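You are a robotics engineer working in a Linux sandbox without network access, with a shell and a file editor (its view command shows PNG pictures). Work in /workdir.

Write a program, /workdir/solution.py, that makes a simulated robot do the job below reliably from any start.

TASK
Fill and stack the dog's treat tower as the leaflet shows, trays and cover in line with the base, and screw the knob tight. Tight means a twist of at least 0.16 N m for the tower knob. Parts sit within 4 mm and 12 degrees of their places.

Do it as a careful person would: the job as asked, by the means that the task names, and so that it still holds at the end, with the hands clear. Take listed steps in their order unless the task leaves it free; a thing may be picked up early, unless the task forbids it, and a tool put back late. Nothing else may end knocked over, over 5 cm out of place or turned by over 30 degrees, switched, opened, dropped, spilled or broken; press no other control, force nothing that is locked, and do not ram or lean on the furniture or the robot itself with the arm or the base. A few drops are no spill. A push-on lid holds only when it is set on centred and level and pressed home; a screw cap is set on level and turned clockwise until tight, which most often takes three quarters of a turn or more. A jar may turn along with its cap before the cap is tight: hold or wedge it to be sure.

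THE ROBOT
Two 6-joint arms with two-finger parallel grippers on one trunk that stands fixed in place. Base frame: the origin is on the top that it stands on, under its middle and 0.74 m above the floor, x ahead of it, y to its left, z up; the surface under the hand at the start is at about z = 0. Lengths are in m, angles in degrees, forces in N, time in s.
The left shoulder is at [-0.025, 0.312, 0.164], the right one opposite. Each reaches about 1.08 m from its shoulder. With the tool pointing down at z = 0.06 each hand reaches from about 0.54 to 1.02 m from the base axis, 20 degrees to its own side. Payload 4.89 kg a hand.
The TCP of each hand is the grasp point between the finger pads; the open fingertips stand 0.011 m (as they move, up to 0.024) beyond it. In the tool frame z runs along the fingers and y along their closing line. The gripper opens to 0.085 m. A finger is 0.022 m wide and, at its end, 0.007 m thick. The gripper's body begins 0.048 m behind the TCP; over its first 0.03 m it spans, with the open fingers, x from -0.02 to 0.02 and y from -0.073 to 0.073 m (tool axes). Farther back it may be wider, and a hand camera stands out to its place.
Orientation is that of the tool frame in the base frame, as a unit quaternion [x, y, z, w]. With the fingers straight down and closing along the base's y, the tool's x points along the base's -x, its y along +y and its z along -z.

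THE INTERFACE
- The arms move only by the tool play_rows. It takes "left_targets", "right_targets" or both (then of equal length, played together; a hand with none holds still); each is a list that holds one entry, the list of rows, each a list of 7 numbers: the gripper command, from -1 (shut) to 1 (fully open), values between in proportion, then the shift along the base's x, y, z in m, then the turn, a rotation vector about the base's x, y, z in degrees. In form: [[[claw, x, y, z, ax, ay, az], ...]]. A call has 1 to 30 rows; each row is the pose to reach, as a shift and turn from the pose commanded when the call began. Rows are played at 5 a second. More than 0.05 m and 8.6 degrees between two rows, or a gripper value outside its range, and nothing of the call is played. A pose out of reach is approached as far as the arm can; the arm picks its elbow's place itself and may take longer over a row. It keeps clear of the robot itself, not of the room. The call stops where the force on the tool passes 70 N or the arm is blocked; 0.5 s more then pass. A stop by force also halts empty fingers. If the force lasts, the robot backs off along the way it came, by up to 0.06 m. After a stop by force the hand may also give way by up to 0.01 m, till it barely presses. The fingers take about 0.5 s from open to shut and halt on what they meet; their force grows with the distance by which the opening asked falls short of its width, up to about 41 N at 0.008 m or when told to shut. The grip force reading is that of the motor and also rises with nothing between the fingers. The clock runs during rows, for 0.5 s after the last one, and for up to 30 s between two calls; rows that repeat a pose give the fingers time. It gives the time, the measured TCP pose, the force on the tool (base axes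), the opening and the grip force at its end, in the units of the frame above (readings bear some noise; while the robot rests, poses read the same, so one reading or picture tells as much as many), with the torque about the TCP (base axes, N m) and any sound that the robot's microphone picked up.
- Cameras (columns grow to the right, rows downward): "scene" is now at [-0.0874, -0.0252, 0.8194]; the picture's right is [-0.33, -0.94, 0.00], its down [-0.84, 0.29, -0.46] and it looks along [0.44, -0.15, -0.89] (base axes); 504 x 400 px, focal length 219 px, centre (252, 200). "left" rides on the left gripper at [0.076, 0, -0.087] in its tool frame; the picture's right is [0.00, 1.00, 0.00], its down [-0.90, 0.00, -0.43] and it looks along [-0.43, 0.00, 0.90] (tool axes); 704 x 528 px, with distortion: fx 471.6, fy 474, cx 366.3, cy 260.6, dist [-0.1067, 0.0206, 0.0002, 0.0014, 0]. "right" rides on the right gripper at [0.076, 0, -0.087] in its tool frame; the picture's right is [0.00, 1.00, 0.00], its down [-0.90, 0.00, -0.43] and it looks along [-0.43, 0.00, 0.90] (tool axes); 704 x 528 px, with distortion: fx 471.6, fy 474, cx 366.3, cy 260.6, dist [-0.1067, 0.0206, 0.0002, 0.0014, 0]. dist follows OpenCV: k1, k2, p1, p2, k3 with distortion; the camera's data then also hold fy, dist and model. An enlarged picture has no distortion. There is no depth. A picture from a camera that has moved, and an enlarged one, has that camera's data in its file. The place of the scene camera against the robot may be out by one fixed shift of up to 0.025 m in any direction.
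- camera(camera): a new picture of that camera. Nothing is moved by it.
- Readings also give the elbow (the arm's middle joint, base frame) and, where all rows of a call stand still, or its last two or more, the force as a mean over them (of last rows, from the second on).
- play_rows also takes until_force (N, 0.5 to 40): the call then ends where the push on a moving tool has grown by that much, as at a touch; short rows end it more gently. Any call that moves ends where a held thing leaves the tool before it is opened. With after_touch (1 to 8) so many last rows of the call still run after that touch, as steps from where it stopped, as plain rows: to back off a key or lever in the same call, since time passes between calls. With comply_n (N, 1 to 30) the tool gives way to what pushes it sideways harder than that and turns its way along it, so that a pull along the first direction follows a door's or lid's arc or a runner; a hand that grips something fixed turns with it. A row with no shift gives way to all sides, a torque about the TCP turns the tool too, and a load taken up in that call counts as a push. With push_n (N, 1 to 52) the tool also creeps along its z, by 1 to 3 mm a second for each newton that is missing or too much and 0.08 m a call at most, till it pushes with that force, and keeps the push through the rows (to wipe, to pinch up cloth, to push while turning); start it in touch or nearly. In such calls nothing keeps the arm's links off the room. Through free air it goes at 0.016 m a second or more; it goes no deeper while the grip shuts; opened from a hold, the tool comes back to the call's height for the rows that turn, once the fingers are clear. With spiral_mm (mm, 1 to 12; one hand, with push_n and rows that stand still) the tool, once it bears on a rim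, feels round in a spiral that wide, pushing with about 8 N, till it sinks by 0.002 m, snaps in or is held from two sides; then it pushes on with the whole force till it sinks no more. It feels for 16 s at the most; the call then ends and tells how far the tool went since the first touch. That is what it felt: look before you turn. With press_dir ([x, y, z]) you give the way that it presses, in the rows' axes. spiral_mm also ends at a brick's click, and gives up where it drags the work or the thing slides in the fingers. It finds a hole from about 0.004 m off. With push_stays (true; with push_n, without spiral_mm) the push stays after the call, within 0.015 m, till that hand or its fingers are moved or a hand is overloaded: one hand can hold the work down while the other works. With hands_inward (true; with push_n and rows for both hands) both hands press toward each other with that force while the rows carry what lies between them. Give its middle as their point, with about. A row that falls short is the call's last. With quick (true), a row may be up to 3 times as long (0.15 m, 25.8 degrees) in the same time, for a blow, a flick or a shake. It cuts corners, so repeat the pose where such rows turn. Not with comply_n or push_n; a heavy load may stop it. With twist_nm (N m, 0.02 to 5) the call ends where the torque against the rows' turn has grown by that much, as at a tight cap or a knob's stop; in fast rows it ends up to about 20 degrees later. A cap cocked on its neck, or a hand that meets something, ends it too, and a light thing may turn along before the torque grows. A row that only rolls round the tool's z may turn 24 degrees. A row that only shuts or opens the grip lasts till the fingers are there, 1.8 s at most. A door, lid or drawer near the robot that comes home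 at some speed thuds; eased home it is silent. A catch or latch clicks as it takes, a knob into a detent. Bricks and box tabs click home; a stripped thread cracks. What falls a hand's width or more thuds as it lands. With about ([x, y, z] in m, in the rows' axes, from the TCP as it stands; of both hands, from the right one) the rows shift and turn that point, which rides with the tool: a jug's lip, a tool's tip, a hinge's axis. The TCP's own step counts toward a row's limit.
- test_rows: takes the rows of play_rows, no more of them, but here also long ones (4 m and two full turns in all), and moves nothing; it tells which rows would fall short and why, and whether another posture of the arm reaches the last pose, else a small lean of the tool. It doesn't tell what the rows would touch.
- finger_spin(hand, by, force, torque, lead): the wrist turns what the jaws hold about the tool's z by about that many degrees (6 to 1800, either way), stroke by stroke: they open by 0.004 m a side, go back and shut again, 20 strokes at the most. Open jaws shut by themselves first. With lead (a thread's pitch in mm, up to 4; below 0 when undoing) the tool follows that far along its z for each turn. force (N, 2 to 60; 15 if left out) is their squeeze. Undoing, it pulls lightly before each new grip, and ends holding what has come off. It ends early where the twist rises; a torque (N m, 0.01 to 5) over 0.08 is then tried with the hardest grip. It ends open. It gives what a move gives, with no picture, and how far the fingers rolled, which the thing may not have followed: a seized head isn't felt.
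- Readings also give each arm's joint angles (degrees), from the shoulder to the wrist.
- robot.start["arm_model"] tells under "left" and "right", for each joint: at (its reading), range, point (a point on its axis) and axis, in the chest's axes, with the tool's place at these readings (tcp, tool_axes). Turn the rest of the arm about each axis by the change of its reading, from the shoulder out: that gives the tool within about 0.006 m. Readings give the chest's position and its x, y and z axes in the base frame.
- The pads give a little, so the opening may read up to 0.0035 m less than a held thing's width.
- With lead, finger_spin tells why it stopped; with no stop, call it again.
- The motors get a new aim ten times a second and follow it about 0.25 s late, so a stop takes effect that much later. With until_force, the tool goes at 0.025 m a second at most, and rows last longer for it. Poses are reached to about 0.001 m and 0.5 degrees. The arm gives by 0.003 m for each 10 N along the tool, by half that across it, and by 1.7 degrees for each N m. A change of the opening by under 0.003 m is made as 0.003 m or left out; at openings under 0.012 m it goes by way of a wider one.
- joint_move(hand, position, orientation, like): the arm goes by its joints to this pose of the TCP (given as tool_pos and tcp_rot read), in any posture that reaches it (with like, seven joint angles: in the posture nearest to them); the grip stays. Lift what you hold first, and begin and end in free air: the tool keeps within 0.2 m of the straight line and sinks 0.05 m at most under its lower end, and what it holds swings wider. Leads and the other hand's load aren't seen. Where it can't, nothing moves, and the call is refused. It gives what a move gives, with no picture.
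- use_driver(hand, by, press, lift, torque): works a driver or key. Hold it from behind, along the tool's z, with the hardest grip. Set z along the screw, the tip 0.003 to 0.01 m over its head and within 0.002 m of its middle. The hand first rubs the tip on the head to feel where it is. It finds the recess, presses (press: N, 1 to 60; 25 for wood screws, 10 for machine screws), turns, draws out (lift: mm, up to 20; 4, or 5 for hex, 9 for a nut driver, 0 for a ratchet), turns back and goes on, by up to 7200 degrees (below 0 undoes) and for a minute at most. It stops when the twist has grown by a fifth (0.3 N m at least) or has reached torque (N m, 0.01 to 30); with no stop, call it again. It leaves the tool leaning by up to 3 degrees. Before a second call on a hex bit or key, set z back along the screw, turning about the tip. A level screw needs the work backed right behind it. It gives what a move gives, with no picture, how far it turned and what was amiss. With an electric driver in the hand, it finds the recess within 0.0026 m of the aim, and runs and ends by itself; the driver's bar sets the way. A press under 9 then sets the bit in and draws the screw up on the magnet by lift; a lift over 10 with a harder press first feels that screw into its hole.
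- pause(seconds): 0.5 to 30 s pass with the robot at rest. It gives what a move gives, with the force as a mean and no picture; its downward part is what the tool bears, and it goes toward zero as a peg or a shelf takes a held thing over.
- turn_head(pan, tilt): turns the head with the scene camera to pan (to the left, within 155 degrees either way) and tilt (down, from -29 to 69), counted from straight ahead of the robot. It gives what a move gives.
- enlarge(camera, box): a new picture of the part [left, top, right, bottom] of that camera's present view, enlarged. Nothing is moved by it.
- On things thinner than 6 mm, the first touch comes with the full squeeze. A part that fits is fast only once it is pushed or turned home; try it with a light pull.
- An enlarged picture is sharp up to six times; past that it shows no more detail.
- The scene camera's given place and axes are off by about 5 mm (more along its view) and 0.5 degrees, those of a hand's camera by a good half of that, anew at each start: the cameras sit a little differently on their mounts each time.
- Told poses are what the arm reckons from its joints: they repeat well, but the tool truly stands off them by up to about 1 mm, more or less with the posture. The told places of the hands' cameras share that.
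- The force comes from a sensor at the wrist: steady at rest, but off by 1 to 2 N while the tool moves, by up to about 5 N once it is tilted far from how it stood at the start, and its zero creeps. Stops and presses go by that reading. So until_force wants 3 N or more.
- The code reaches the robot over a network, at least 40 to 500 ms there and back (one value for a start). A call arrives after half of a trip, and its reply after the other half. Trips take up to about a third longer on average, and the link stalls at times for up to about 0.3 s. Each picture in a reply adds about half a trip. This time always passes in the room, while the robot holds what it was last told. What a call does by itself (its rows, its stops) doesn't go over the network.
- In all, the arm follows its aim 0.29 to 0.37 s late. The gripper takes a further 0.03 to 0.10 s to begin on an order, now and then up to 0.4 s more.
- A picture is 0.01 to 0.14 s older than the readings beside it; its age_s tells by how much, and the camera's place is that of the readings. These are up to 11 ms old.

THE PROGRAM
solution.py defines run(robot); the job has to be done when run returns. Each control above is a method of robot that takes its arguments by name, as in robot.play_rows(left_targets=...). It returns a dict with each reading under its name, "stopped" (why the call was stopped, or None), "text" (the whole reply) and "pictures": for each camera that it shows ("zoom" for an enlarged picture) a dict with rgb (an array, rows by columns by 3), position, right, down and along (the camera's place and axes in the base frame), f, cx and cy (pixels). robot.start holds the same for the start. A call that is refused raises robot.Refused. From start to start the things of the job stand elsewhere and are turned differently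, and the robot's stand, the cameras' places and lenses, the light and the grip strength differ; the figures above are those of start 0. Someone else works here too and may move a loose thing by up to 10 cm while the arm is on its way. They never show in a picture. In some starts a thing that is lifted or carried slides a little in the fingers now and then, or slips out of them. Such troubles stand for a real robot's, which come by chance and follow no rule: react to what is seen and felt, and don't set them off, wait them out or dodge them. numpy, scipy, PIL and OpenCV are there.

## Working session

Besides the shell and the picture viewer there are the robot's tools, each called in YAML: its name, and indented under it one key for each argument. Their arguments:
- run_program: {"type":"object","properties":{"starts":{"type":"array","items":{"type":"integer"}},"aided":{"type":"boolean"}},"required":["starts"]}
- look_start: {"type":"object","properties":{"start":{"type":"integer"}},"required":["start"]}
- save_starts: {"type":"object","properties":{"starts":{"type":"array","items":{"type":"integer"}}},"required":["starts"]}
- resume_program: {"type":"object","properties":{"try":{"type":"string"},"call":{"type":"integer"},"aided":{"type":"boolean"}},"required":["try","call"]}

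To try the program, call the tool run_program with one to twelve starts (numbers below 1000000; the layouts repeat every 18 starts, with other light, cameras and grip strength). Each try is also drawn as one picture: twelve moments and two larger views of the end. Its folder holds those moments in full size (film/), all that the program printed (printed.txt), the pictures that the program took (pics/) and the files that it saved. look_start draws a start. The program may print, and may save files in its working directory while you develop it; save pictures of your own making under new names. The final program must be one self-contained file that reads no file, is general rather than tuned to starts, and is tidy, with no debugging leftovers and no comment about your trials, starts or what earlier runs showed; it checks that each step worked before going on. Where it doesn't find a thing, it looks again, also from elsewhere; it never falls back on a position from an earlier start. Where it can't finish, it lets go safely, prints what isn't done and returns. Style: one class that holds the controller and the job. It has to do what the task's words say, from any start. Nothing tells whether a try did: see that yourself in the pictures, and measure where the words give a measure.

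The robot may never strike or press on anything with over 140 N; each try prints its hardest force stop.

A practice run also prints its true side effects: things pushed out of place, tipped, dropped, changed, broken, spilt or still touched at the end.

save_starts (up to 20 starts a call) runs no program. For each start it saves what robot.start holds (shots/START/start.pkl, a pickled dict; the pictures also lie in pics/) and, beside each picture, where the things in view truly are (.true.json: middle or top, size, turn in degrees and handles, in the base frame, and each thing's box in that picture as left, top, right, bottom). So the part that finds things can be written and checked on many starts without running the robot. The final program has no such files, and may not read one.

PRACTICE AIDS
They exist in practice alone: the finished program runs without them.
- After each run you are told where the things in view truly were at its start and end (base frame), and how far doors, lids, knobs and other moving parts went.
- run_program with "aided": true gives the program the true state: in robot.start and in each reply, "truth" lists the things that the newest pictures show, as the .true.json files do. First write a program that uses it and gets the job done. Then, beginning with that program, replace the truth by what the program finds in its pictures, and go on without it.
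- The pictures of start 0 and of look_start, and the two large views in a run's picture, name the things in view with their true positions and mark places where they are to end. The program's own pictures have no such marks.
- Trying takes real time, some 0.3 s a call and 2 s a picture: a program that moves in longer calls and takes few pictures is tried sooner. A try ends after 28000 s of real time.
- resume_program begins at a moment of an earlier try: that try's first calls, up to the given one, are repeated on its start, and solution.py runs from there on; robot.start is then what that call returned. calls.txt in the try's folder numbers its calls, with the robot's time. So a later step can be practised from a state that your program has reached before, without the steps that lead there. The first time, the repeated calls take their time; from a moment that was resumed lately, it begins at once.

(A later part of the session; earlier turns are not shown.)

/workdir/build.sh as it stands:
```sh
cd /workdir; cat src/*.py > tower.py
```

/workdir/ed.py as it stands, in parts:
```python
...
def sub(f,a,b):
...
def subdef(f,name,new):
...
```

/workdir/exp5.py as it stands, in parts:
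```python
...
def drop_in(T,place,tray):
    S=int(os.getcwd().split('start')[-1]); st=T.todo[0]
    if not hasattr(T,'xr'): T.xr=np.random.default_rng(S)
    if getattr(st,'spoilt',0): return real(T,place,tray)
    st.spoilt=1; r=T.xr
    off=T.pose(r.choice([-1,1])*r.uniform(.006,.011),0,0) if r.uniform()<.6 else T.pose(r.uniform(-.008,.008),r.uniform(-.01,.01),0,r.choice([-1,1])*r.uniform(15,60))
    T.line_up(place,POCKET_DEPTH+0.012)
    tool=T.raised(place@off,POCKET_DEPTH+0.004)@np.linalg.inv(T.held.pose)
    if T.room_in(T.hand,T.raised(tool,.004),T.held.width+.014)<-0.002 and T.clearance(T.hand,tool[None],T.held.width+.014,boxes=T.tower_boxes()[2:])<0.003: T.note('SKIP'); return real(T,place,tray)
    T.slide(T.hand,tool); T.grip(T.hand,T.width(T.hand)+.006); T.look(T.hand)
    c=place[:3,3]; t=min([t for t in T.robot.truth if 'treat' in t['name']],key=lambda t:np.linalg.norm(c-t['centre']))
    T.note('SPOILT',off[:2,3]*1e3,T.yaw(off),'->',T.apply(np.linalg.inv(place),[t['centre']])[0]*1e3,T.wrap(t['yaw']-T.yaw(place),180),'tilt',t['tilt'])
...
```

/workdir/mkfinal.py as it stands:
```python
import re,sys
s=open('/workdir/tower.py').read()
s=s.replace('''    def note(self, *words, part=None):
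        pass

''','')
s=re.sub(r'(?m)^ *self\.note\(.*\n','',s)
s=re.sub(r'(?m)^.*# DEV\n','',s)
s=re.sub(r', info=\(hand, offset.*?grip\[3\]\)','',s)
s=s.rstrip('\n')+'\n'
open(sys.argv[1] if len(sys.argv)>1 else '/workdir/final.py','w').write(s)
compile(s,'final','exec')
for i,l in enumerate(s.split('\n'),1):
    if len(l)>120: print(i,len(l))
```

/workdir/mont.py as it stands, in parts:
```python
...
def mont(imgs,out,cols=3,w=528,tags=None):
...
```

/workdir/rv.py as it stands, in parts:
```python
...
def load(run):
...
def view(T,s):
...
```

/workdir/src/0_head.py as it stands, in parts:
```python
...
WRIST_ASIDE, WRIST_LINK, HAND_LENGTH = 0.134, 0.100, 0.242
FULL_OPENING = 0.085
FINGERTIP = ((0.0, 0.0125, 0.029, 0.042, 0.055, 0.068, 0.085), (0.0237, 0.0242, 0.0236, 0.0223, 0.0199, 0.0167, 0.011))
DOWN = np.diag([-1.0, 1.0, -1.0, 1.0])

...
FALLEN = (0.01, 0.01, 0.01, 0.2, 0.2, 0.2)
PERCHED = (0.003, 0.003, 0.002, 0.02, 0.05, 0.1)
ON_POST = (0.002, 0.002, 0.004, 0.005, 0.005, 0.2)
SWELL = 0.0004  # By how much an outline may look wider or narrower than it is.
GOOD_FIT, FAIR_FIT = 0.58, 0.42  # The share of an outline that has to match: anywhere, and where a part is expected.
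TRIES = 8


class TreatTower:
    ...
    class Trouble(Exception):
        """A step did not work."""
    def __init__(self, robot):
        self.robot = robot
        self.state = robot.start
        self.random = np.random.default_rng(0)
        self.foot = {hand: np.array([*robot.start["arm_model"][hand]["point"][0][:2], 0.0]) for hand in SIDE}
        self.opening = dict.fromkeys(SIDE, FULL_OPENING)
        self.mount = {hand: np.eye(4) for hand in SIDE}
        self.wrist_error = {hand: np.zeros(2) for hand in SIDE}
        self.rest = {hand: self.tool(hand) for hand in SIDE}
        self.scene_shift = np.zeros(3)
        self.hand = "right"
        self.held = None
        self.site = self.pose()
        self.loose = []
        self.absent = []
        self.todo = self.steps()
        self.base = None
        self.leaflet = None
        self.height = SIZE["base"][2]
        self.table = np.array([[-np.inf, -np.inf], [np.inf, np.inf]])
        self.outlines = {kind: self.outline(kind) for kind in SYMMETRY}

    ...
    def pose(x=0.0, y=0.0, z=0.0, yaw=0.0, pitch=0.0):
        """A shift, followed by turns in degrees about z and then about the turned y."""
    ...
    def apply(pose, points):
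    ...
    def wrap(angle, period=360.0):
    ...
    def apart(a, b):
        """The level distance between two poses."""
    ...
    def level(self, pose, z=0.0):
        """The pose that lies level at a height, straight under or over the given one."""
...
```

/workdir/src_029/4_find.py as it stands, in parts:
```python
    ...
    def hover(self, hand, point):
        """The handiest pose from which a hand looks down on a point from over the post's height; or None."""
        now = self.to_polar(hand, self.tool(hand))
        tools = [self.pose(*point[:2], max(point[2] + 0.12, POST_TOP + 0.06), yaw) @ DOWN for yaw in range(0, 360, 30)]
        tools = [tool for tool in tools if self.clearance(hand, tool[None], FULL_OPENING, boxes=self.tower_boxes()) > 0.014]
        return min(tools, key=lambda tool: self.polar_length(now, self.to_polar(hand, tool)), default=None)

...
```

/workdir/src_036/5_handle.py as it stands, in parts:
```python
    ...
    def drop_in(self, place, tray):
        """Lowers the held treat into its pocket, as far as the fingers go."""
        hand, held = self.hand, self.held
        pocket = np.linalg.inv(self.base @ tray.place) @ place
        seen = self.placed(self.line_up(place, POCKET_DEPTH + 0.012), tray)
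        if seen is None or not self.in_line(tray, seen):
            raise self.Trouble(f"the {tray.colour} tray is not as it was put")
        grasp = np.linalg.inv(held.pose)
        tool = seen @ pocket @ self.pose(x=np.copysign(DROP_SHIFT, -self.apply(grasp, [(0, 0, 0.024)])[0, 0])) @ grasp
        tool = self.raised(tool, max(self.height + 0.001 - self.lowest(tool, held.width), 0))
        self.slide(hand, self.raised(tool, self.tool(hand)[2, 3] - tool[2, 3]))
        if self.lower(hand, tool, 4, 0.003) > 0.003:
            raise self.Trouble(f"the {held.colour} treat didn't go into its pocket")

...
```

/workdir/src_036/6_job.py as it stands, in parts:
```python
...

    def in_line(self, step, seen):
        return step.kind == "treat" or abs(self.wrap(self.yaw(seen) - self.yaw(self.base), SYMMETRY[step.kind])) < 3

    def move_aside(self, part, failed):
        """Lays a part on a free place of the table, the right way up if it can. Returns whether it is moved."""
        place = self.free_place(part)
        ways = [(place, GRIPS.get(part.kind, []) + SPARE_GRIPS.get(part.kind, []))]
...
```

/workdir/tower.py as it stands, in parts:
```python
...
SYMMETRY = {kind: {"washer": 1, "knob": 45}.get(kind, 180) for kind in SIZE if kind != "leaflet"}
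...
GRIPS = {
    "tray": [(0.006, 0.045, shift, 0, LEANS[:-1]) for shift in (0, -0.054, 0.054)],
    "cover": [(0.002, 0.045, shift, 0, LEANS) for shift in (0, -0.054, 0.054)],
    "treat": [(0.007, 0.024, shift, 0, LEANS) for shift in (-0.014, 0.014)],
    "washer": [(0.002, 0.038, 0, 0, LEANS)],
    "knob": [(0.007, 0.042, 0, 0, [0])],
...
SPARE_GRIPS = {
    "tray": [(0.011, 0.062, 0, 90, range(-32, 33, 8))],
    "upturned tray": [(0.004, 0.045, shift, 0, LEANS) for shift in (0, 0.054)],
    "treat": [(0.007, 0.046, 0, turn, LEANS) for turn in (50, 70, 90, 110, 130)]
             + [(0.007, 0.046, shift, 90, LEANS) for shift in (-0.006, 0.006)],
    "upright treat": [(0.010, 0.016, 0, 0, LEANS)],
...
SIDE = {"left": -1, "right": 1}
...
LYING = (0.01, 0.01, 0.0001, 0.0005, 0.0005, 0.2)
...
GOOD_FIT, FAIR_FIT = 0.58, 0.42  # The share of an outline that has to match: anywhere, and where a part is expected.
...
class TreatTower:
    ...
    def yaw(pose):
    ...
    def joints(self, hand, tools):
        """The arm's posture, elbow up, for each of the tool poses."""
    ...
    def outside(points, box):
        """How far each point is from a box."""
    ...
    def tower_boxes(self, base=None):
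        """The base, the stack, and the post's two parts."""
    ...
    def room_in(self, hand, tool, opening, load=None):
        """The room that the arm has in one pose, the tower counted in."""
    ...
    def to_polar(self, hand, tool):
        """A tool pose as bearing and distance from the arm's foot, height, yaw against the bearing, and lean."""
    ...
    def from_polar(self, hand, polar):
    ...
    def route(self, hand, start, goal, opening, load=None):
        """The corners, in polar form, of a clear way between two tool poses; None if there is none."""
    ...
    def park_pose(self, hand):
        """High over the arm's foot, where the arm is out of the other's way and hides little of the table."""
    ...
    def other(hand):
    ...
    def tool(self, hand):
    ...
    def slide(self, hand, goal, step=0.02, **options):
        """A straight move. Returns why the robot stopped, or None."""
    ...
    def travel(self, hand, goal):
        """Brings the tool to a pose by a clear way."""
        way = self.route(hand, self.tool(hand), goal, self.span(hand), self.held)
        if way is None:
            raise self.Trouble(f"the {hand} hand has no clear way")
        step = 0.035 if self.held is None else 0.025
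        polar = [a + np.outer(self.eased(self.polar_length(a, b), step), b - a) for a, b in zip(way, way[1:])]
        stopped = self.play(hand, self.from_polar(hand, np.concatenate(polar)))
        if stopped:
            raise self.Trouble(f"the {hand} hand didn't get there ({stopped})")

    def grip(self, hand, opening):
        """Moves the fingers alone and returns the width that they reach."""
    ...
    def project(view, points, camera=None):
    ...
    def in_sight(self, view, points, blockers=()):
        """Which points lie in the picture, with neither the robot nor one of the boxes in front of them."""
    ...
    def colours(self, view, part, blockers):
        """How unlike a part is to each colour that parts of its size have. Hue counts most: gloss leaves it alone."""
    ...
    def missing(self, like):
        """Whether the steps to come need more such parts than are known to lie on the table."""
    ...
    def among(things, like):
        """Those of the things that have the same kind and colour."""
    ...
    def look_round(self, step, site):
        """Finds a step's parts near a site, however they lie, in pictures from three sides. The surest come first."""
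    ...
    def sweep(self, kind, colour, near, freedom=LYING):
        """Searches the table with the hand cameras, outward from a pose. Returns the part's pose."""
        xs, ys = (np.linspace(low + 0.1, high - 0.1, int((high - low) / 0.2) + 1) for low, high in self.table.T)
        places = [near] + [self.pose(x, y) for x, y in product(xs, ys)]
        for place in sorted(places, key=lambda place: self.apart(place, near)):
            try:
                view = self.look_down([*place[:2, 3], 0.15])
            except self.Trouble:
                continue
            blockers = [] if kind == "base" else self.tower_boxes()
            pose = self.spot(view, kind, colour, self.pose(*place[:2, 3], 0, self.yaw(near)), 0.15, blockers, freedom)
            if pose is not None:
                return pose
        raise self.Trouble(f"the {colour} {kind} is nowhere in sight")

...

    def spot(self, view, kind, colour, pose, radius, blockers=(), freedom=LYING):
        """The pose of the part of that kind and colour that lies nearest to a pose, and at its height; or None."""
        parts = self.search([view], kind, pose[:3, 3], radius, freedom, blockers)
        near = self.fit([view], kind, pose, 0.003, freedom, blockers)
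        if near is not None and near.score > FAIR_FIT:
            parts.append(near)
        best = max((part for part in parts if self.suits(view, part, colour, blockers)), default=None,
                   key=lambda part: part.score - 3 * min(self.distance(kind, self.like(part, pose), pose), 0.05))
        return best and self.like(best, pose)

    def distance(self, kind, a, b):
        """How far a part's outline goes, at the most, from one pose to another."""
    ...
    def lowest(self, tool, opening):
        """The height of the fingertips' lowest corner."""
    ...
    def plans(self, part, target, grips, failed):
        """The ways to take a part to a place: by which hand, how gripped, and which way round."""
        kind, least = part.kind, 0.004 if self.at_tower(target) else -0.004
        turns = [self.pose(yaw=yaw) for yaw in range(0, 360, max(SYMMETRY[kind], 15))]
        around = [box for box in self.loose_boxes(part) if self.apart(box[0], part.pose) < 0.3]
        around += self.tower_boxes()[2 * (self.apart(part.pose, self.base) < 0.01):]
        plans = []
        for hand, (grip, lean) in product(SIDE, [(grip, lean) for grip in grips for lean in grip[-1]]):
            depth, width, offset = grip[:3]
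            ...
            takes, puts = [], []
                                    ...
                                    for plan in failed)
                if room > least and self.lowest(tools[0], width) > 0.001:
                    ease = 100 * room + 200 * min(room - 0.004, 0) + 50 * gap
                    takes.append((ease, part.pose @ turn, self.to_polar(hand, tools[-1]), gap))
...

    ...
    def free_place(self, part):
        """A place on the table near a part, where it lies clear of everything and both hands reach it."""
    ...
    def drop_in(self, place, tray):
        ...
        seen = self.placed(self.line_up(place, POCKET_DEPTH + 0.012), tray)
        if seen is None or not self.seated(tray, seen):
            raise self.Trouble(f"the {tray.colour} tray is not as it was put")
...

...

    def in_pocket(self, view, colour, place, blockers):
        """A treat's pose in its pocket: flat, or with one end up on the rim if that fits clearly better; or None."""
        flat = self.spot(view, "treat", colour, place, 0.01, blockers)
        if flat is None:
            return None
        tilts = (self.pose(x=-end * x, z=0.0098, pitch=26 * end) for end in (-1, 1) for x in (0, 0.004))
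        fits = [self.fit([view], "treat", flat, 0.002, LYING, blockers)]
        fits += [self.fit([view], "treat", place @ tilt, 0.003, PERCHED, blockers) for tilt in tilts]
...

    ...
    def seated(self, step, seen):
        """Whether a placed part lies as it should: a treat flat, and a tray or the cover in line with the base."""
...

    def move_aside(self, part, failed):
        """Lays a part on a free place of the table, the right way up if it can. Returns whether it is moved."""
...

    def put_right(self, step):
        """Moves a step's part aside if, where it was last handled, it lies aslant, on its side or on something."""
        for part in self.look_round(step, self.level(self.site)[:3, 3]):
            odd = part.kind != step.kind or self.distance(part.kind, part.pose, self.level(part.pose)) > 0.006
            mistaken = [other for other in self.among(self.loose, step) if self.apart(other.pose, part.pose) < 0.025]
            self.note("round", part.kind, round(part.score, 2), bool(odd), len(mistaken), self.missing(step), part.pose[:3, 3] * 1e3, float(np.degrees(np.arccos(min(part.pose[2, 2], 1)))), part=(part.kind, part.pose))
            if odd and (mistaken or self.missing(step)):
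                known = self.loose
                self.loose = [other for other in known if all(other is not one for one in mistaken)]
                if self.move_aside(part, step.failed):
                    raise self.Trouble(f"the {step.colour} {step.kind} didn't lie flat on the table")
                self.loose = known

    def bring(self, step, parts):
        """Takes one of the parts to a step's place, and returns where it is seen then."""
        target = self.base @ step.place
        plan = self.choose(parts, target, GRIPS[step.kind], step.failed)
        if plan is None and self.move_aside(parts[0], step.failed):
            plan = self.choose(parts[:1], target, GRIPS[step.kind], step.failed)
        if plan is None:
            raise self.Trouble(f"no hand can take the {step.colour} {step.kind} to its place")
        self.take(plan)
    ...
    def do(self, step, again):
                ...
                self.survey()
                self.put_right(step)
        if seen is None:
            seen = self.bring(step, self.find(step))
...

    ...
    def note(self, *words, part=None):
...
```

```bash
cd /workdir && grep -E "^(27[0-4]|67[4-9]|68[01]|71[0-9]|72[0-2]) " runs/037_start120/log.txt | grep -v loose | cut -c1-150; grep -E "^(34[0-9]) " runs/037_start124/log.txt | cut -c1-150; cat > n3.py <<'E'
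import sys
from rv import *
ims=[];lab=[]
for run,n in (('037_start120',274),('037_start120',681),('037_start120',722),('037_start124',348)):
    T,S=load(run)
    s=[s for s in S if s['n']<=n][-1]; v=view(T,s); c=s['tool'][:3,3]
    t=min([t for t in s['truth'] if 'treat' in t['name']],key=lambda t:np.linalg.norm(c-t['centre']))
    best=None
    for sg in (-1,1):
        P=T.pose(*t['centre'],t['yaw'],sg*t['tilt'])@T.pose(z=-.008)
        f=T.fit([v],'treat',P,0.003,LYING,T.tower_boxes()[2:])
        if f and (best is None or f.score>best.score): best=f
    f=best
    print(s['n'],t['name'],t['centre'],t['tilt'],'fit',f and (round(f.score,2),round(f.share,2)),f and {k:round(float(x),2) for k,x in T.colours(v,f,()).items()})
    im=v.rgb.copy()
    if f:
        for u in T.project(v,T.apply(f.pose,f.points))[::3]: cv2.circle(im,tuple(int(round(x)) for x in u),1,(0,255,0),-1)
    ims.append(im); lab.append(str(s['n']))
mont(ims,'/workdir/pics/a.png',2,700,lab)
E
python3 n3.py
```

```text
272 612s c179 seen [-0.1 -0.1 -0. ] -0.18 | err [-0.6 -0.8  1.3] -0.6
274 615s c179 TROUBLE no beige treat lies where one was seen 48.40 [272.8 190.7  95.2]
674 1542s c446 round treat 0.87 True 0 True [274.9 194.8  61.9] 25.98 | err [-0.  -0.3  0.1] -0.1
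674 1542s c449 plan red treat ('left', -0.014, -24.0, 0.004, 0.016, 0.0) [455. 230.   0.]
677 1570s c449 seen [-0.3 -0.  -0. ] -0.09 | err [-0.2 -0.6  0.2] -0.2
679 1573s c449 seen [-0.8 -0.1 -0. ] -0.38 | err [-0.6 -1.2  0.5] -0.6
680 1576s c449 lower  [-0.   0.1  0.1] [0.7, -0.2, 0.0]
681 1576s c449 TROUBLE no red treat lies where one was seen 48.40 [270.9 190.9  96.6]
720 1669s c496 plan red treat ('left', 0.0, 8.0, -0.02, 0.016, 110.0) [455. 230.   0.]
722 1678s c496 TROUBLE no red treat lies where one was seen 70.50 [348.5 199.5 138.4]
340 726s c180 base [ 0.1 -0.1 -0. ] 0.00 | err [ 0.7  0.  -0.5] -0.3
340 726s c180 placed tray [0.6 0.5 0. ] 0.24 | err [ 1.4  0.6 -0.5] -0.1
342 728s c181 base [ 0.  0. -0.] 0.01 | err [ 0.8 -0.  -0.5] -0.3
342 728s c181 placed treat [7.2 0.1 9.8] -0.36 | err [ 0.5  0.2 -0.1] 0.3
342 728s c184 plan red treat ('left', -0.014, -24.0, 0.002, 0.016, 0.0) [ 290. -150.    0.]
344 738s c184 seen [-0.3  0.5  0. ] -0.09 | err [ 0.1 -0.2  0. ] 0.2
346 740s c184 seen [ 1.8 -0.   0. ] 0.40 | err [-0.4  1.3 -0.7] 0.7
347 743s c184 lower  [ 0.4  0.3 -0.5] [0.6, 0.3, -0.4]
348 743s c184 TROUBLE no red treat lies where one was seen 48.40 [193.6  81.1  93.9]
349 743s c184 LOOK 0.011217659
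274 beige bone treat [0.278, 0.198, 0.045] 26 fit None None
681 red bone treat [0.277, 0.198, 0.069] 27 fit None None
722 red bone treat [0.277, 0.198, 0.069] 27 fit (np.float64(0.9), np.float64(1.0)) {'beige': 0.37, 'red': 0.03, 'green': 0.78, 'brown': 0.27}
348 red bone treat [0.191, 0.087, 0.068] 25 fit None None
```

View /workdir/pics/a.png

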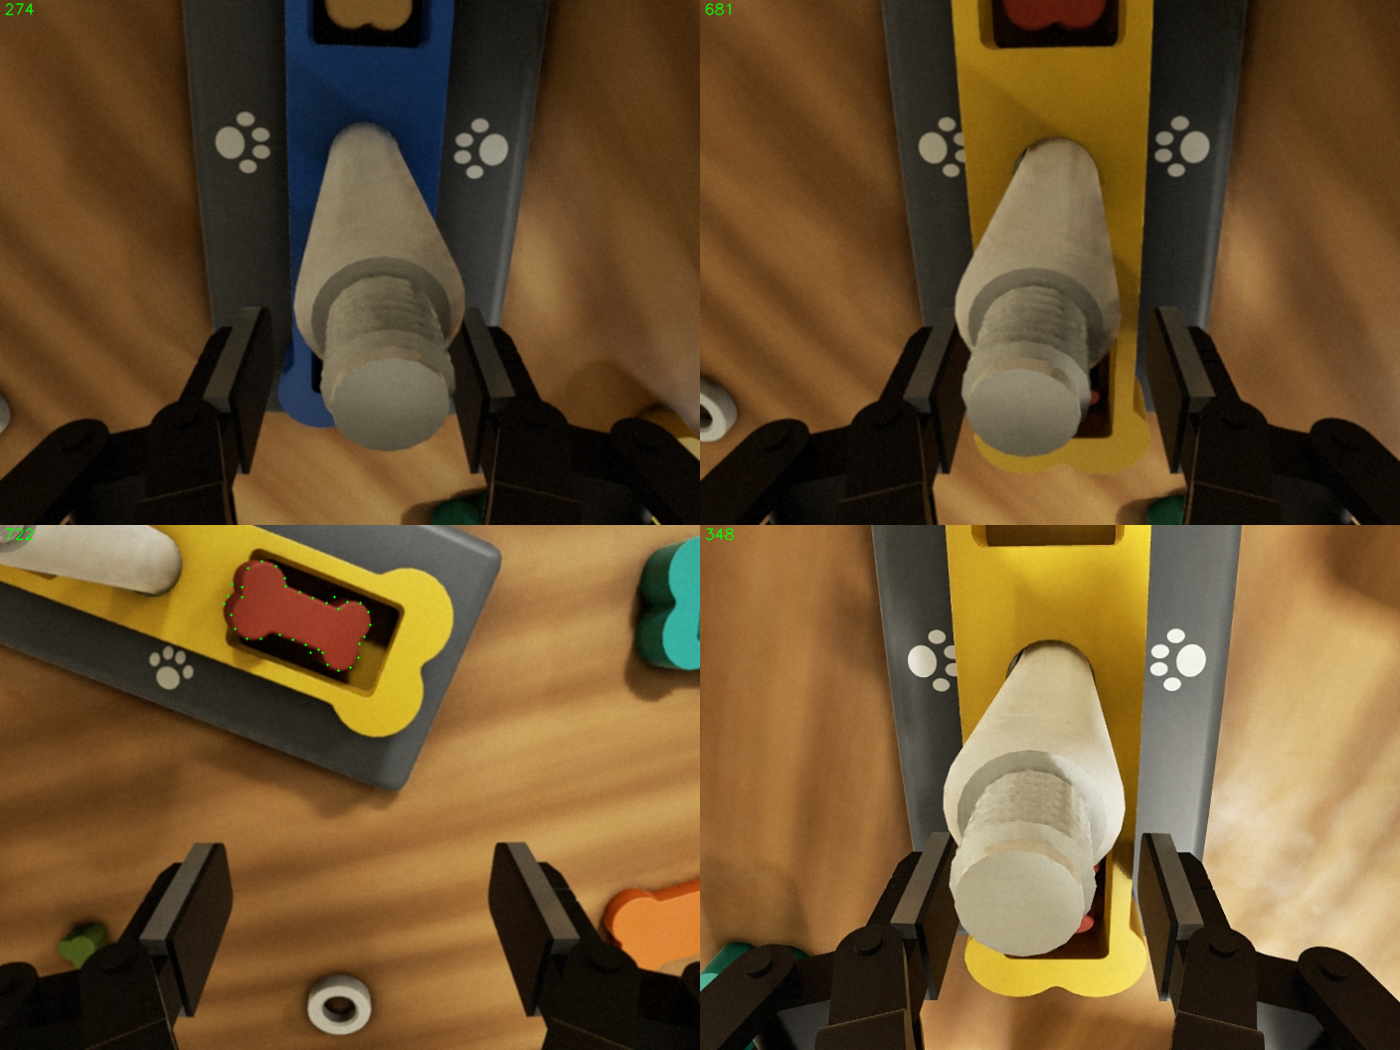

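```bash
cd /workdir
cat > col3.py <<'E'
from rv import *
import sys
from multiprocessing import Pool
def one(d):
    rows=[]
    run=d.split('/')[-2]; T,S=load(run)
    for s in S[::3]:
        if s['camera'] not in SIDE or s['base'] is None or not s['truth'] or s['held'] is not None or s['tool'][2,3]<.11: continue
        v=None
        for t in s['truth']:
            kind=[k for k in ('treat','tray','cover','knob','washer') if k in t['name']]
            if not kind or t['tilt']>3 or t['centre'][2]>.016: continue
            kind=kind[0]; col=[c for k,c in COLOURS if k==kind and (c in t['name'] or kind in('knob','washer','cover'))]
            if not col: continue
            v=v or view(T,s)
            P=T.pose(*t['centre'][:2],0,t['yaw']); bl=T.tower_boxes()
            if not T.in_sight(v,P[None,:3,3],bl)[0]: continue
            f=T.fit([v],kind,P,.003,LYING,bl)
            if f is None or f.score<.58 or f.share<.4: continue
            u=T.colours(v,f,bl); m=min(u.values())
            rows.append((run,s['n'],kind,col[0],u[col[0]]-m,min([x-m for c,x in u.items() if c!=col[0]] or [1]),min((x,c) for c,x in list(u.items())+[('-',9)] if c!=col[0])[1]))
    return rows
ds=sorted(sum((glob.glob(f'/workdir/runs/{r}*/dev.pkl') for r in sys.argv[1:]),[]))
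rows=sum(Pool(2).map(one,ds),[])
for kc in sorted({r[2:4] for r in rows}):
    R=[r for r in rows if r[2:4]==kc]
    print(kc,len(R),'own excess',np.percentile([r[4] for r in R],[99,100]).round(2),'rival margin',np.percentile([r[5] for r in R],[0,1,10,50]).round(2),min(R,key=lambda r:r[5])[6])
E
time python3 col3.py 036 037 035 028
```

```text
('cover', 'orange') 154 own excess [0.01 0.02] rival margin [0.   0.   0.17 0.27] yellow
('knob', 'red') 370 own excess [0. 0.] rival margin [1. 1. 1. 1.] -
('tray', 'blue') 29 own excess [0. 0.] rival margin [0.44 0.45 0.49 0.55] teal
('tray', 'purple') 146 own excess [0. 0.] rival margin [0.12 0.26 0.51 0.66] blue
('tray', 'teal') 147 own excess [0. 0.] rival margin [0.28 0.35 0.41 0.5 ] blue
('tray', 'yellow') 128 own excess [0.   0.06] rival margin [0.   0.02 0.18 0.31] purple
('treat', 'beige') 194 own excess [0.   0.08] rival margin [0.   0.03 0.15 0.25] green
('treat', 'brown') 438 own excess [0. 0.] rival margin [0.   0.06 0.14 0.2 ] beige
('treat', 'green') 328 own excess [0. 0.] rival margin [0.   0.25 0.3  0.36] beige
('treat', 'red') 194 own excess [0. 0.] rival margin [0.   0.1  0.19 0.23] beige
('washer', 'white') 368 own excess [0. 0.] rival margin [1. 1. 1. 1.] -
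real	0m27.838s
user	0m50.522s
sys	0m1.939s
```

```bash
cd /workdir && cat ed.py && cat > e.py <<'E'
from ed import *
H,M,F,D,J=['src/%s.py'%n for n in('0_head','2_move','4_find','5_handle','6_job')]
sub(H,"PERCHED = (0.003, 0.003, 0.002, 0.02, 0.05, 0.1)\n","")
sub(H,"""GOOD_FIT, FAIR_FIT = 0.58, 0.42  # The share of an outline that has to match: anywhere, and where a part is expected.
""","""GOOD_FIT, FAIR_FIT = 0.58, 0.42  # The share of an outline that has to match: anywhere, and where a part is expected.
FLAT_FIT = 0.75  # A treat with one end up on its pocket's rim matches less.
""")
sub(H,"""FULL_OPENING = 0.085
""","""FULL_OPENING = 0.085
SIGHT_LINE = np.linspace((0.076, 0, -0.087), (0, 0, 0.03), 12)  # From a hand's camera to just beyond its fingertips.
""")
sub(H,"""        self.scene_shift = np.zeros(3)
""","""        self.last_goal = dict(self.rest)
        self.scene_shift = np.zeros(3)
""")
sub(M,'''        """Brings the tool to a pose by a clear way."""
''','''        """Brings the tool to a pose by a clear way. From the edge of its reach, it first goes back as it came."""
        if not self.joints(hand, self.tool(hand)[None]).valid[0]:
            self.slide(hand, self.last_goal[hand])
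''')
sub(M,'''            raise self.Trouble(f"the {hand} hand didn't get there ({stopped})")
''','''            raise self.Trouble(f"the {hand} hand didn't get there ({stopped})")
        self.last_goal[hand] = goal
''')
E
echo
```

```text
import re
def sub(f,a,b):
    s=open(f).read(); assert s.count(a)==1,(f,a,s.count(a)); open(f,'w').write(s.replace(a,b))
def subdef(f,name,new):
    s=open(f).read(); m=re.search(r'    def %s\(self.*?(?=\n\n    def |\n\n    @static|\n\n\ndef |\n\n    # ---|\n*\Z)'%name,s,re.S); assert m,name
    open(f,'w').write(s[:m.start()]+new.strip('\n')+s[m.end():])
```

```bash
cd /workdir && cp -r src src_037 && cat > e.py <<'E'
from ed import *
H,M,F,D,J=['src/%s.py'%n for n in('0_head','2_move','4_find','5_handle','6_job')]
sub(H,"PERCHED = (0.003, 0.003, 0.002, 0.02, 0.05, 0.1)\n","")
sub(H,"""GOOD_FIT, FAIR_FIT = 0.58, 0.42  # The share of an outline that has to match: anywhere, and where a part is expected.
""","""GOOD_FIT, FAIR_FIT = 0.58, 0.42  # The share of an outline that has to match: anywhere, and where a part is expected.
FLAT_FIT = 0.75  # A treat with one end up on its pocket's rim matches less than this.
""")
sub(H,"""FULL_OPENING = 0.085
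""","""FULL_OPENING = 0.085
SIGHT_LINE = np.linspace((0.076, 0, -0.087), (0, 0, 0.03), 12)  # From a hand's camera to just beyond its fingertips.
""")
sub(M,'''        """Brings the tool to a pose by a clear way."""
''','''        """Brings the tool to a pose by a clear way. At the edge of its reach, the arm first eases its posture."""
        if not self.joints(hand, self.tool(hand)[None]).valid[0]:
            polar = self.to_polar(hand, self.tool(hand))[None]
            self.slide(hand, self.from_polar(hand, polar - (polar - [0, 0.55, 0, 0, 0, 0]) * [0, 1, 0, 1, 1, 1] / 15)[0])
''')
sub(D,'''        around += self.tower_boxes()[2 * (self.apart(part.pose, self.base) < 0.01):]
''','''        on_post, post = self.apart(part.pose, self.base) < 0.01, self.tower_boxes()[2]
        around += self.tower_boxes()[2 * on_post:]
''')
sub(D,'''                if room > least and self.lowest(tools[0], width) > 0.001:
''','''                hidden = not on_post and self.outside(self.apply(tools, SIGHT_LINE).reshape(-1, 3), post).min() < 0.008
                if room > least and self.lowest(tools[0], width) > 0.001 and not hidden:
''')
sub(D,"not self.seated(tray, seen)","not self.in_line(tray, seen)")
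subdef(J,'in_pocket','''
    def in_pocket(self, view, colour, place, blockers):
        """The pose of a treat that lies flat in a pocket; or None."""
        seen = self.spot(view, "treat", colour, place, 0.01, blockers)
        fit = None if seen is None else self.fit([view], "treat", seen, 0.002, LYING, blockers)
        return seen if fit and fit.score > FLAT_FIT else None
''')
subdef(J,'seated','''
    def in_line(self, step, seen):
        """Whether a placed part is turned as it should be. That matters for the trays and the cover."""
        turn = self.wrap(self.yaw(seen) - self.yaw(self.base), SYMMETRY[step.kind])
        return step.kind not in ("tray", "cover") or abs(turn) < 3
''')
s=open(J).read().replace("self.seated(","self.in_line("); open(J,'w').write(s)
subdef(J,'put_right','''
    def put_right(self, step):
        """Looks for a step's part from three sides, where it was last handled.

        Returns the pose of a treat that lies flat in its pocket after all. A part that lies aslant, on its side or on
        something is moved aside."""
        place = self.base @ step.place
        for part in self.look_round(step, self.level(self.site)[:3, 3]):
            if part.kind == "treat" and self.lies_flat(part, place[2, 3]) and self.apart(part.pose, place) < 0.008:
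                return part.pose
            odd = part.kind != step.kind or not self.lies_flat(part, 0.0)
            mistaken = [other for other in self.among(self.loose, step) if self.apart(other.pose, part.pose) < 0.025]
            self.note("round", part.kind, round(part.score, 2), bool(odd), len(mistaken), self.missing(step), part.pose[:3, 3] * 1e3, float(np.degrees(np.arccos(min(part.pose[2, 2], 1)))), part=(part.kind, part.pose))
            if odd and (mistaken or self.missing(step)):
                known = self.loose
                self.loose = [other for other in known if all(other is not one for one in mistaken)]
                if self.move_aside(part, step.failed):
                    raise self.Trouble(f"the {step.colour} {step.kind} didn't lie flat on the table")
                self.loose = known
        return None
''')
sub(J,'''    def move_aside(self''','''    def lies_flat(self, part, height):
        return self.distance(part.kind, part.pose, self.level(part.pose, height)) < 0.006

    def move_aside(self''')
sub(J,"                self.put_right(step)\n","                seen = self.put_right(step)\n")
subdef(F,'suits','''
    def suits(self, view, part, colour, blockers=(), leeway=0.2):
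        """Whether a part has a colour; with leeway, it may look that much more like another."""
        unlike = self.colours(view, part, blockers)
        return unlike[colour] < min(0.55, min(unlike.values()) + leeway)
''')
sub(F,"def spot(self, view, kind, colour, pose, radius, blockers=(), freedom=LYING):","def spot(self, view, kind, colour, pose, radius, blockers=(), freedom=LYING, leeway=0.2):")
sub(F,"if self.suits(view, part, colour, blockers)), default=None,","if self.suits(view, part, colour, blockers, leeway)), default=None,")
sub(F,'''            pose = self.spot(view, kind, colour, self.pose(*place[:2, 3], 0, self.yaw(near)), 0.15, blockers, freedom)
''','''            guess = self.pose(*place[:2, 3], 0, self.yaw(near))
            pose = self.spot(view, kind, colour, guess, 0.15, blockers, freedom, leeway=0.04)
''')
E
python3 e.py && ./build.sh && python3 mkfinal.py && cat > n4.py <<'E'
from rv import *
import sys
for run,n in (('037_start120',269),('037_start120',553),('037_start120',674),('037_start121',253),('037_start124',342),('037_start122',285),('037_start127',129),('037_start128',146)):
    T,S=load(run); s=[s for s in S if s['n']<=n and s['camera'] in SIDE][-1]; v=view(T,s); T.rest={h:T.park_pose(h) for h in SIDE}; T.held=None
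    t=min([t for t in s['truth'] if 'treat' in t['name'] and 15<t['tilt']<165],key=lambda t:T.apart(T.pose(*t['centre']),T.base))
    fs=[T.fit([v],'treat',T.pose(*t['centre'],t['yaw'],sg*t['tilt'])@T.pose(z=-.008),0.003,LYING,T.tower_boxes()[2:]) for sg in(-1,1)]
    f=max(filter(None,fs),key=lambda f:f.score); f.colour='red'
    place=T.free_place(f); P=sorted(T.plans(f,place,GRIPS['treat']+SPARE_GRIPS['treat'],[]),key=lambda p:-p.merit)
    q=(np.linalg.inv(T.base)@f.pose)[:3,3]*1e3
    print(run,n,q.round(0),len(P),[tuple(round(float(x),3) if not isinstance(x,str) else x for x in p.info) for p in P[:2]])
E
python3 n4.py
```

```text
437 121
037_start120 269 [49. -1. 38.] 72 [('right', -0.014, 0.0, 0.0, 0.016, 0.0), ('left', 0.014, 8.0, 0.002, 0.016, 0.0)]
037_start120 553 [-71.  -0.  63.] 30 [('right', -0.014, -32.0, 0.006, 0.016, 0.0), ('right', -0.014, -24.0, 0.005, 0.016, 0.0)]
037_start120 674 [48.  1. 62.] 84 [('right', -0.014, -8.0, 0.004, 0.016, 0.0), ('left', -0.014, -8.0, 0.004, 0.016, 0.0)]
037_start121 253 [-70.   1.  62.] 54 [('right', -0.014, -24.0, 0.005, 0.016, 0.0), ('right', 0.014, 24.0, 0.005, 0.016, 0.0)]
037_start124 342 [-51.  -0.  61.] 132 [('left', 0.014, 24.0, 0.002, 0.016, 0.0), ('left', 0.014, 24.0, 0.002, 0.016, 0.0)]
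037_start122 285 [68.  0. 38.] 27 [('left', -0.014, -32.0, 0.002, 0.016, 0.0), ('left', -0.014, -32.0, 0.002, 0.016, 0.0)]
037_start127 129 [-69.  -0.  39.] 30 [('left', -0.014, -32.0, 0.005, 0.016, 0.0), ('left', 0.014, 40.0, 0.005, 0.016, 0.0)]
037_start128 146 [47. -0. 38.] 132 [('left', 0.014, 8.0, 0.002, 0.016, 0.0), ('left', 0.014, 8.0, 0.002, 0.016, 0.0)]
```

```bash
cd /workdir && cat > e.py <<'E'
from ed import *
M='src/2_move.py'
sub(M,'''            polar = self.to_polar(hand, self.tool(hand))[None]
            self.slide(hand, self.from_polar(hand, polar - (polar - [0, 0.55, 0, 0, 0, 0]) * [0, 1, 0, 1, 1, 1] / 15)[0])
''','''            now = self.to_polar(hand, self.tool(hand))
            easy = np.array([[now[0], 0.55, now[2], 0, 0, 0]])
            self.slide(hand, self.from_polar(hand, now + (easy - now) / 15)[0])
''')
E
python3 e.py && ./build.sh && python3 mkfinal.py && cat > n5.py <<'E'
from rv import *
T,S=load('037_start125'); s=S[-1]; h='right'
now=T.to_polar(h,s['tool']); easy=np.array([[now[0],.55,now[2],0,0,0]]); P=T.from_polar(h,now+(easy-now)/15)[0]
print(now.round(2),(P-s['tool'])[:3,3].round(3),T.room_in(h,P,.085), T.route(h,P,T.park_pose(h),.085) is not None)
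E
python3 n5.py; sed -i 's/if r.uniform()<.6 else/if r.uniform()<.85 else/' exp5.py && cp exp5.py solution.py
```

```text
[ 63.7    0.81   0.09 -65.54  -1.99  38.45] [-0.008 -0.016  0.   ] 0.11223046046793861 True
```

run_program:
  starts: [129,130,131,132,133,134]
  aided: true

```text
start 129: the program ran to its end; ended at 1397 s after 580 calls; force stops 0; side effects: none; picture: runs/038_start129/film.png
truly, at the start (base frame, m): tower base middle [0.184, -0.122, 0.077], turned 171.0 degrees; blue swing tray middle [0.342, -0.469, 0.012], turned -94.0 degrees; beige bone treat middle [0.169, -0.303, 0.008], turned 9.0 degrees; beige bone treat middle [0.364, -0.301, 0.008], turned -14.0 degrees; yellow swing tray middle [0.143, 0.091, 0.012], turned -87.0 degrees; red bone treat middle [0.462, -0.13, 0.008], turned -5.0 degrees; red bone treat middle [0.508, -0.455, 0.008], turned 87.0 degrees; purple swing tray middle [0.244, -0.428, 0.012], turned -88.0 degrees; green bone treat middle [0.448, -0.325, 0.008], turned -179.0 degrees; green bone treat middle [0.365, -0.18, 0.008], turned 89.0 degrees; teal swing tray middle [0.331, 0.117, 0.012], turned -96.0 degrees; brown bone treat middle [0.415, -0.475, 0.008], turned -116.0 degrees; brown bone treat middle [0.509, -0.571, 0.008], turned 86.0 degrees; orange tower cover middle [0.471, 0.144, 0.006], turned -97.0 degrees; thick washer middle [0.425, -0.018, 0.005], turned 43.0 degrees; tower knob middle [0.388, -0.097, 0.014], turned 116.0 degrees
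truly, at the end (base frame, m): tower base middle [0.102, -0.177, 0.077], turned 174.0 degrees; blue swing tray middle [0.102, -0.177, 0.036], turned 174.0 degrees; yellow swing tray middle [0.102, -0.177, 0.059], turned -6.0 degrees; purple swing tray middle [0.102, -0.177, 0.082], turned 174.0 degrees; green bone treat middle [0.448, -0.325, 0.008], turned -179.0 degrees; green bone treat middle [0.365, -0.18, 0.008], turned 89.0 degrees; teal swing tray middle [0.331, 0.117, 0.012], turned -96.0 degrees; brown bone treat middle [0.415, -0.475, 0.008], turned -116.0 degrees; brown bone treat middle [0.509, -0.571, 0.008], turned 86.0 degrees; orange tower cover middle [0.471, 0.144, 0.006], turned -97.0 degrees; thick washer middle [0.425, -0.018, 0.005], turned 43.0 degrees; tower knob middle [0.388, -0.097, 0.014], turned 116.0 degrees
The tower is filled and stacked, and its knob is tight.

start 130: the program ran to its end; ended at 1286 s after 626 calls; force stops 0; side effects: none; picture: runs/038_start130/film.png
truly, at the start (base frame, m): tower base middle [0.34, 0.05, 0.077], turned -98.0 degrees; blue swing tray middle [0.396, -0.229, 0.012], turned -69.0 degrees; beige bone treat middle [0.517, 0.014, 0.008], turned -61.0 degrees; beige bone treat middle [0.275, 0.231, 0.008], turned 179.0 degrees; yellow swing tray middle [0.098, 0.174, 0.012], turned 78.0 degrees; red bone treat middle [0.507, -0.069, 0.008], turned -38.0 degrees; red bone treat middle [0.59, -0.244, 0.008], turned 21.0 degrees; purple swing tray middle [0.229, -0.229, 0.012], turned -116.0 degrees; green bone treat middle [0.579, -0.124, 0.008], turned 175.0 degrees; green bone treat middle [0.483, -0.387, 0.008], turned 136.0 degrees; teal swing tray middle [0.252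, 0.368, 0.012], turned -89.0 degrees; brown bone treat middle [0.624, -0.183, 0.008], turned 16.0 degrees; brown bone treat middle [0.409, -0.401, 0.008], turned 27.0 degrees; orange tower cover middle [0.473, 0.295, 0.006], turned -128.0 degrees; thick washer middle [0.223, 0.143, 0.005], turned -75.0 degrees; tower knob middle [0.188, -0.03, 0.014], turned 44.0 degrees
truly, at the end (base frame, m): tower base middle [0.34, 0.05, 0.077], turned -98.0 degrees; blue swing tray middle [0.34, 0.051, 0.036], turned -97.0 degrees; yellow swing tray middle [0.34, 0.05, 0.059], turned 82.0 degrees; purple swing tray middle [0.341, 0.05, 0.082], turned -98.0 degrees; green bone treat middle [0.579, -0.124, 0.008], turned 175.0 degrees; green bone treat middle [0.483, -0.387, 0.008], turned 136.0 degrees; teal swing tray middle [0.252, 0.368, 0.012], turned -89.0 degrees; brown bone treat middle [0.624, -0.183, 0.008], turned 16.0 degrees; brown bone treat middle [0.409, -0.401, 0.008], turned 27.0 degrees; orange tower cover middle [0.473, 0.295, 0.006], turned -128.0 degrees; thick washer middle [0.223, 0.143, 0.005], turned -75.0 degrees; tower knob middle [0.188, -0.03, 0.014], turned 44.0 degrees
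The tower is filled and stacked, and its knob is tight.

start 131: the program ran to its end; ended at 2962 s after 1127 calls; force stops 0; side effects: none; picture: runs/038_start131/film.png
truly, at the start (base frame, m): tower base middle [0.258, 0.083, 0.077], turned -91.0 degrees; blue swing tray middle [0.309, -0.239, 0.012], turned -95.0 degrees; beige bone treat middle [0.577, -0.191, 0.008], turned 97.0 degrees; beige bone treat middle [0.456, -0.2, 0.008], turned 44.0 degrees; yellow swing tray middle [0.029, 0.23, 0.012], turned -22.0 degrees; red bone treat middle [0.529, -0.298, 0.008], turned -84.0 degrees; red bone treat middle [0.435, -0.273, 0.008], turned 4.0 degrees; purple swing tray middle [0.216, -0.164, 0.012], turned -90.0 degrees; green bone treat middle [0.049, -0.103, 0.008], turned -164.0 degrees; green bone treat middle [0.144, -0.049, 0.008], turned 99.0 degrees; teal swing tray middle [0.3, 0.424, 0.012], turned -99.0 degrees; brown bone treat middle [0.425, -0.338, 0.008], turned 51.0 degrees; brown bone treat middle [0.418, 0.127, 0.008], turned -58.0 degrees; orange tower cover middle [0.507, 0.437, 0.006], turned 148.0 degrees; thick washer middle [0.327, 0.267, 0.005], turned 69.0 degrees; tower knob middle [0.139, 0.085, 0.014], turned -101.0 degrees
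truly, at the end (base frame, m): tower base middle [0.258, 0.083, 0.077], turned -91.0 degrees; blue swing tray middle [0.258, 0.083, 0.036], turned -91.0 degrees; yellow swing tray middle [0.258, 0.082, 0.059], turned -91.0 degrees; red bone treat middle [0.256, 0.024, 0.059], turned 88.0 degrees; red bone treat middle [0.259, 0.147, 0.069], turned 90.0 degrees; purple swing tray middle [0.151, -0.078, 0.038], turned -63.0 degrees; green bone treat middle [0.049, -0.103, 0.008], turned -164.0 degrees; teal swing tray middle [0.3, 0.424, 0.012], turned -99.0 degrees; brown bone treat middle [0.425, -0.338, 0.008], turned 51.0 degrees; brown bone treat middle [0.418, 0.127, 0.008], turned -58.0 degrees; orange tower cover middle [0.507, 0.437, 0.006], turned 148.0 degrees; thick washer middle [0.327, 0.267, 0.005], turned 69.0 degrees; tower knob middle [0.139, 0.085, 0.014], turned -101.0 degrees
Stopped because the purple tray is nowhere in sight.
Not done: purple tray, green treat, green treat, teal tray, brown treat, brown treat, orange cover, white washer, red knob

start 132: the program ran to its end; ended at 916 s after 416 calls; force stops 0; side effects: none; picture: runs/038_start132/film.png
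truly, at the start (base frame, m): tower base middle [0.209, 0.004, 0.077], turned 11.0 degrees; blue swing tray middle [0.434, -0.263, 0.012], turned -69.0 degrees; beige bone treat middle [0.454, -0.466, 0.008], turned 163.0 degrees; beige bone treat middle [0.12, -0.249, 0.008], turned 96.0 degrees; yellow swing tray middle [0.179, 0.265, 0.012], turned -92.0 degrees; red bone treat middle [0.171, -0.134, 0.008], turned 141.0 degrees; red bone treat middle [0.293, -0.487, 0.008], turned -128.0 degrees; purple swing tray middle [0.295, -0.289, 0.012], turned -99.0 degrees; green bone treat middle [0.644, -0.369, 0.008], turned -3.0 degrees; green bone treat middle [0.175, -0.231, 0.008], turned -85.0 degrees; teal swing tray middle [0.358, 0.22, 0.012], turned -73.0 degrees; brown bone treat middle [0.465, -0.08, 0.008], turned -35.0 degrees; brown bone treat middle [0.272, -0.135, 0.008], turned -89.0 degrees; orange tower cover middle [0.568, 0.198, 0.006], turned 17.0 degrees; thick washer middle [0.387, 0.027, 0.005], turned 103.0 degrees; tower knob middle [0.451, 0.023, 0.014], turned -76.0 degrees
truly, at the end (base frame, m): tower base middle [0.209, 0.004, 0.077], turned 11.0 degrees; blue swing tray middle [0.209, 0.004, 0.036], turned -169.0 degrees; beige bone treat middle [0.16, -0.009, 0.046], turned 13.0 degrees; beige bone treat middle [0.39, -0.145, 0.008], turned 0.0 degrees; yellow swing tray middle [0.179, 0.265, 0.012], turned -92.0 degrees; red bone treat middle [0.171, -0.134, 0.008], turned 141.0 degrees; red bone treat middle [0.293, -0.487, 0.008], turned -128.0 degrees; purple swing tray middle [0.295, -0.289, 0.012], turned -99.0 degrees; green bone treat middle [0.644, -0.369, 0.008], turned -3.0 degrees; green bone treat middle [0.175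, -0.231, 0.008], turned -85.0 degrees; teal swing tray middle [0.358, 0.22, 0.012], turned -73.0 degrees; brown bone treat middle [0.465, -0.08, 0.008], turned -35.0 degrees; brown bone treat middle [0.272, -0.135, 0.008], turned -89.0 degrees; orange tower cover middle [0.568, 0.198, 0.006], turned 17.0 degrees; thick washer middle [0.387, 0.027, 0.005], turned 103.0 degrees; tower knob middle [0.451, 0.023, 0.014], turned -76.0 degrees
Stopped because no hand can take the beige treat to its place.
Not done: beige treat, beige treat, yellow tray, red treat, red treat, purple tray, green treat, green treat, teal tray, brown treat, brown treat, orange cover, white washer, red knob

start 133: the program ran to its end; ended at 875 s after 424 calls; force stops 0; side effects: none; picture: runs/038_start133/film.png
truly, at the start (base frame, m): tower base middle [0.333, 0.122, 0.077], turned -92.0 degrees; blue swing tray middle [0.371, -0.152, 0.012], turned -82.0 degrees; beige bone treat middle [0.222, 0.065, 0.008], turned -90.0 degrees; beige bone treat middle [0.161, -0.039, 0.008], turned -121.0 degrees; yellow swing tray middle [0.183, 0.301, 0.012], turned 68.0 degrees; red bone treat middle [0.286, -0.222, 0.008], turned -121.0 degrees; red bone treat middle [0.572, -0.09, 0.008], turned 85.0 degrees; purple swing tray middle [0.486, -0.308, 0.012], turned -3.0 degrees; green bone treat middle [0.459, -0.166, 0.008], turned 21.0 degrees; green bone treat middle [0.468, -0.225, 0.008], turned -140.0 degrees; teal swing tray middle [0.339, 0.38, 0.012], turned -85.0 degrees; brown bone treat middle [0.266, -0.108, 0.008], turned 24.0 degrees; brown bone treat middle [0.492, 0.056, 0.008], turned -36.0 degrees; orange tower cover middle [0.566, 0.47,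 0.006], turned -172.0 degrees; thick washer middle [0.465, 0.242, 0.005], turned -180.0 degrees; tower knob middle [0.522, 0.135, 0.014], turned -68.0 degrees
truly, at the end (base frame, m): tower base middle [0.333, 0.122, 0.077], turned -92.0 degrees; blue swing tray middle [0.333, 0.122, 0.036], turned -94.0 degrees; yellow swing tray middle [0.334, 0.122, 0.059], turned 88.0 degrees; purple swing tray middle [0.334, 0.122, 0.082], turned 88.0 degrees; green bone treat middle [0.459, -0.166, 0.008], turned 21.0 degrees; green bone treat middle [0.468, -0.225, 0.008], turned -140.0 degrees; teal swing tray middle [0.339, 0.38, 0.012], turned -85.0 degrees; brown bone treat middle [0.266, -0.108, 0.008], turned 24.0 degrees; brown bone treat middle [0.492, 0.056, 0.008], turned -36.0 degrees; orange tower cover middle [0.566, 0.47, 0.006], turned -172.0 degrees; thick washer middle [0.465, 0.242, 0.005], turned -180.0 degrees; tower knob middle [0.522, 0.135, 0.014], turned -68.0 degrees
The tower is filled and stacked, and its knob is tight.

start 134: the program ran to its end; ended at 1248 s after 572 calls; force stops 0; side effects: none; picture: runs/038_start134/film.png
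truly, at the start (base frame, m): tower base middle [0.312, -0.121, 0.077], turned -85.0 degrees; blue swing tray middle [0.341, -0.432, 0.012], turned -77.0 degrees; beige bone treat middle [0.456, -0.489, 0.008], turned -178.0 degrees; beige bone treat middle [0.49, -0.07, 0.008], turned 94.0 degrees; yellow swing tray middle [0.105, 0.164, 0.012], turned -72.0 degrees; red bone treat middle [0.558, -0.634, 0.008], turned 45.0 degrees; red bone treat middle [0.347, -0.287, 0.008], turned -168.0 degrees; green bone treat middle [0.606, -0.507, 0.008], turned -180.0 degrees; green bone treat middle [0.464, -0.427, 0.008], turned -175.0 degrees; teal swing tray middle [0.279, 0.13, 0.012], turned -79.0 degrees; brown bone treat middle [0.455, -0.546, 0.008], turned -41.0 degrees; orange tower cover middle [0.453, 0.253, 0.006], turned -145.0 degrees; thick washer middle [0.431, -0.076, 0.005], turned 173.0 degrees; tower knob middle [0.453, -0.142, 0.014], turned -69.0 degrees; leaflet middle [0.659, -0.152, 0.133], turned -94.0 degrees
truly, at the end (base frame, m): tower base middle [0.312, -0.121, 0.077], turned -85.0 degrees; blue swing tray middle [0.313, -0.121, 0.036], turned -84.0 degrees; beige bone treat middle [0.319, -0.177, 0.036], turned -83.0 degrees; yellow swing tray middle [0.313, -0.121, 0.059], turned -85.0 degrees; purple swing tray middle [0.313, -0.122, 0.082], turned 96.0 degrees; green bone treat middle [0.606, -0.507, 0.008], turned -180.0 degrees; green bone treat middle [0.464, -0.427, 0.008], turned -175.0 degrees; teal swing tray middle [0.279, 0.13, 0.012], turned -79.0 degrees; brown bone treat middle [0.455, -0.546, 0.008], turned -41.0 degrees; brown bone treat middle [0.208, -0.321, 0.008], turned 109.0 degrees; orange tower cover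 middle [0.453, 0.253, 0.006], turned -145.0 degrees; thick washer middle [0.431, -0.076, 0.005], turned 173.0 degrees; tower knob middle [0.453, -0.142, 0.014], turned -69.0 degrees
The tower is filled and stacked, and its knob is tight.
```

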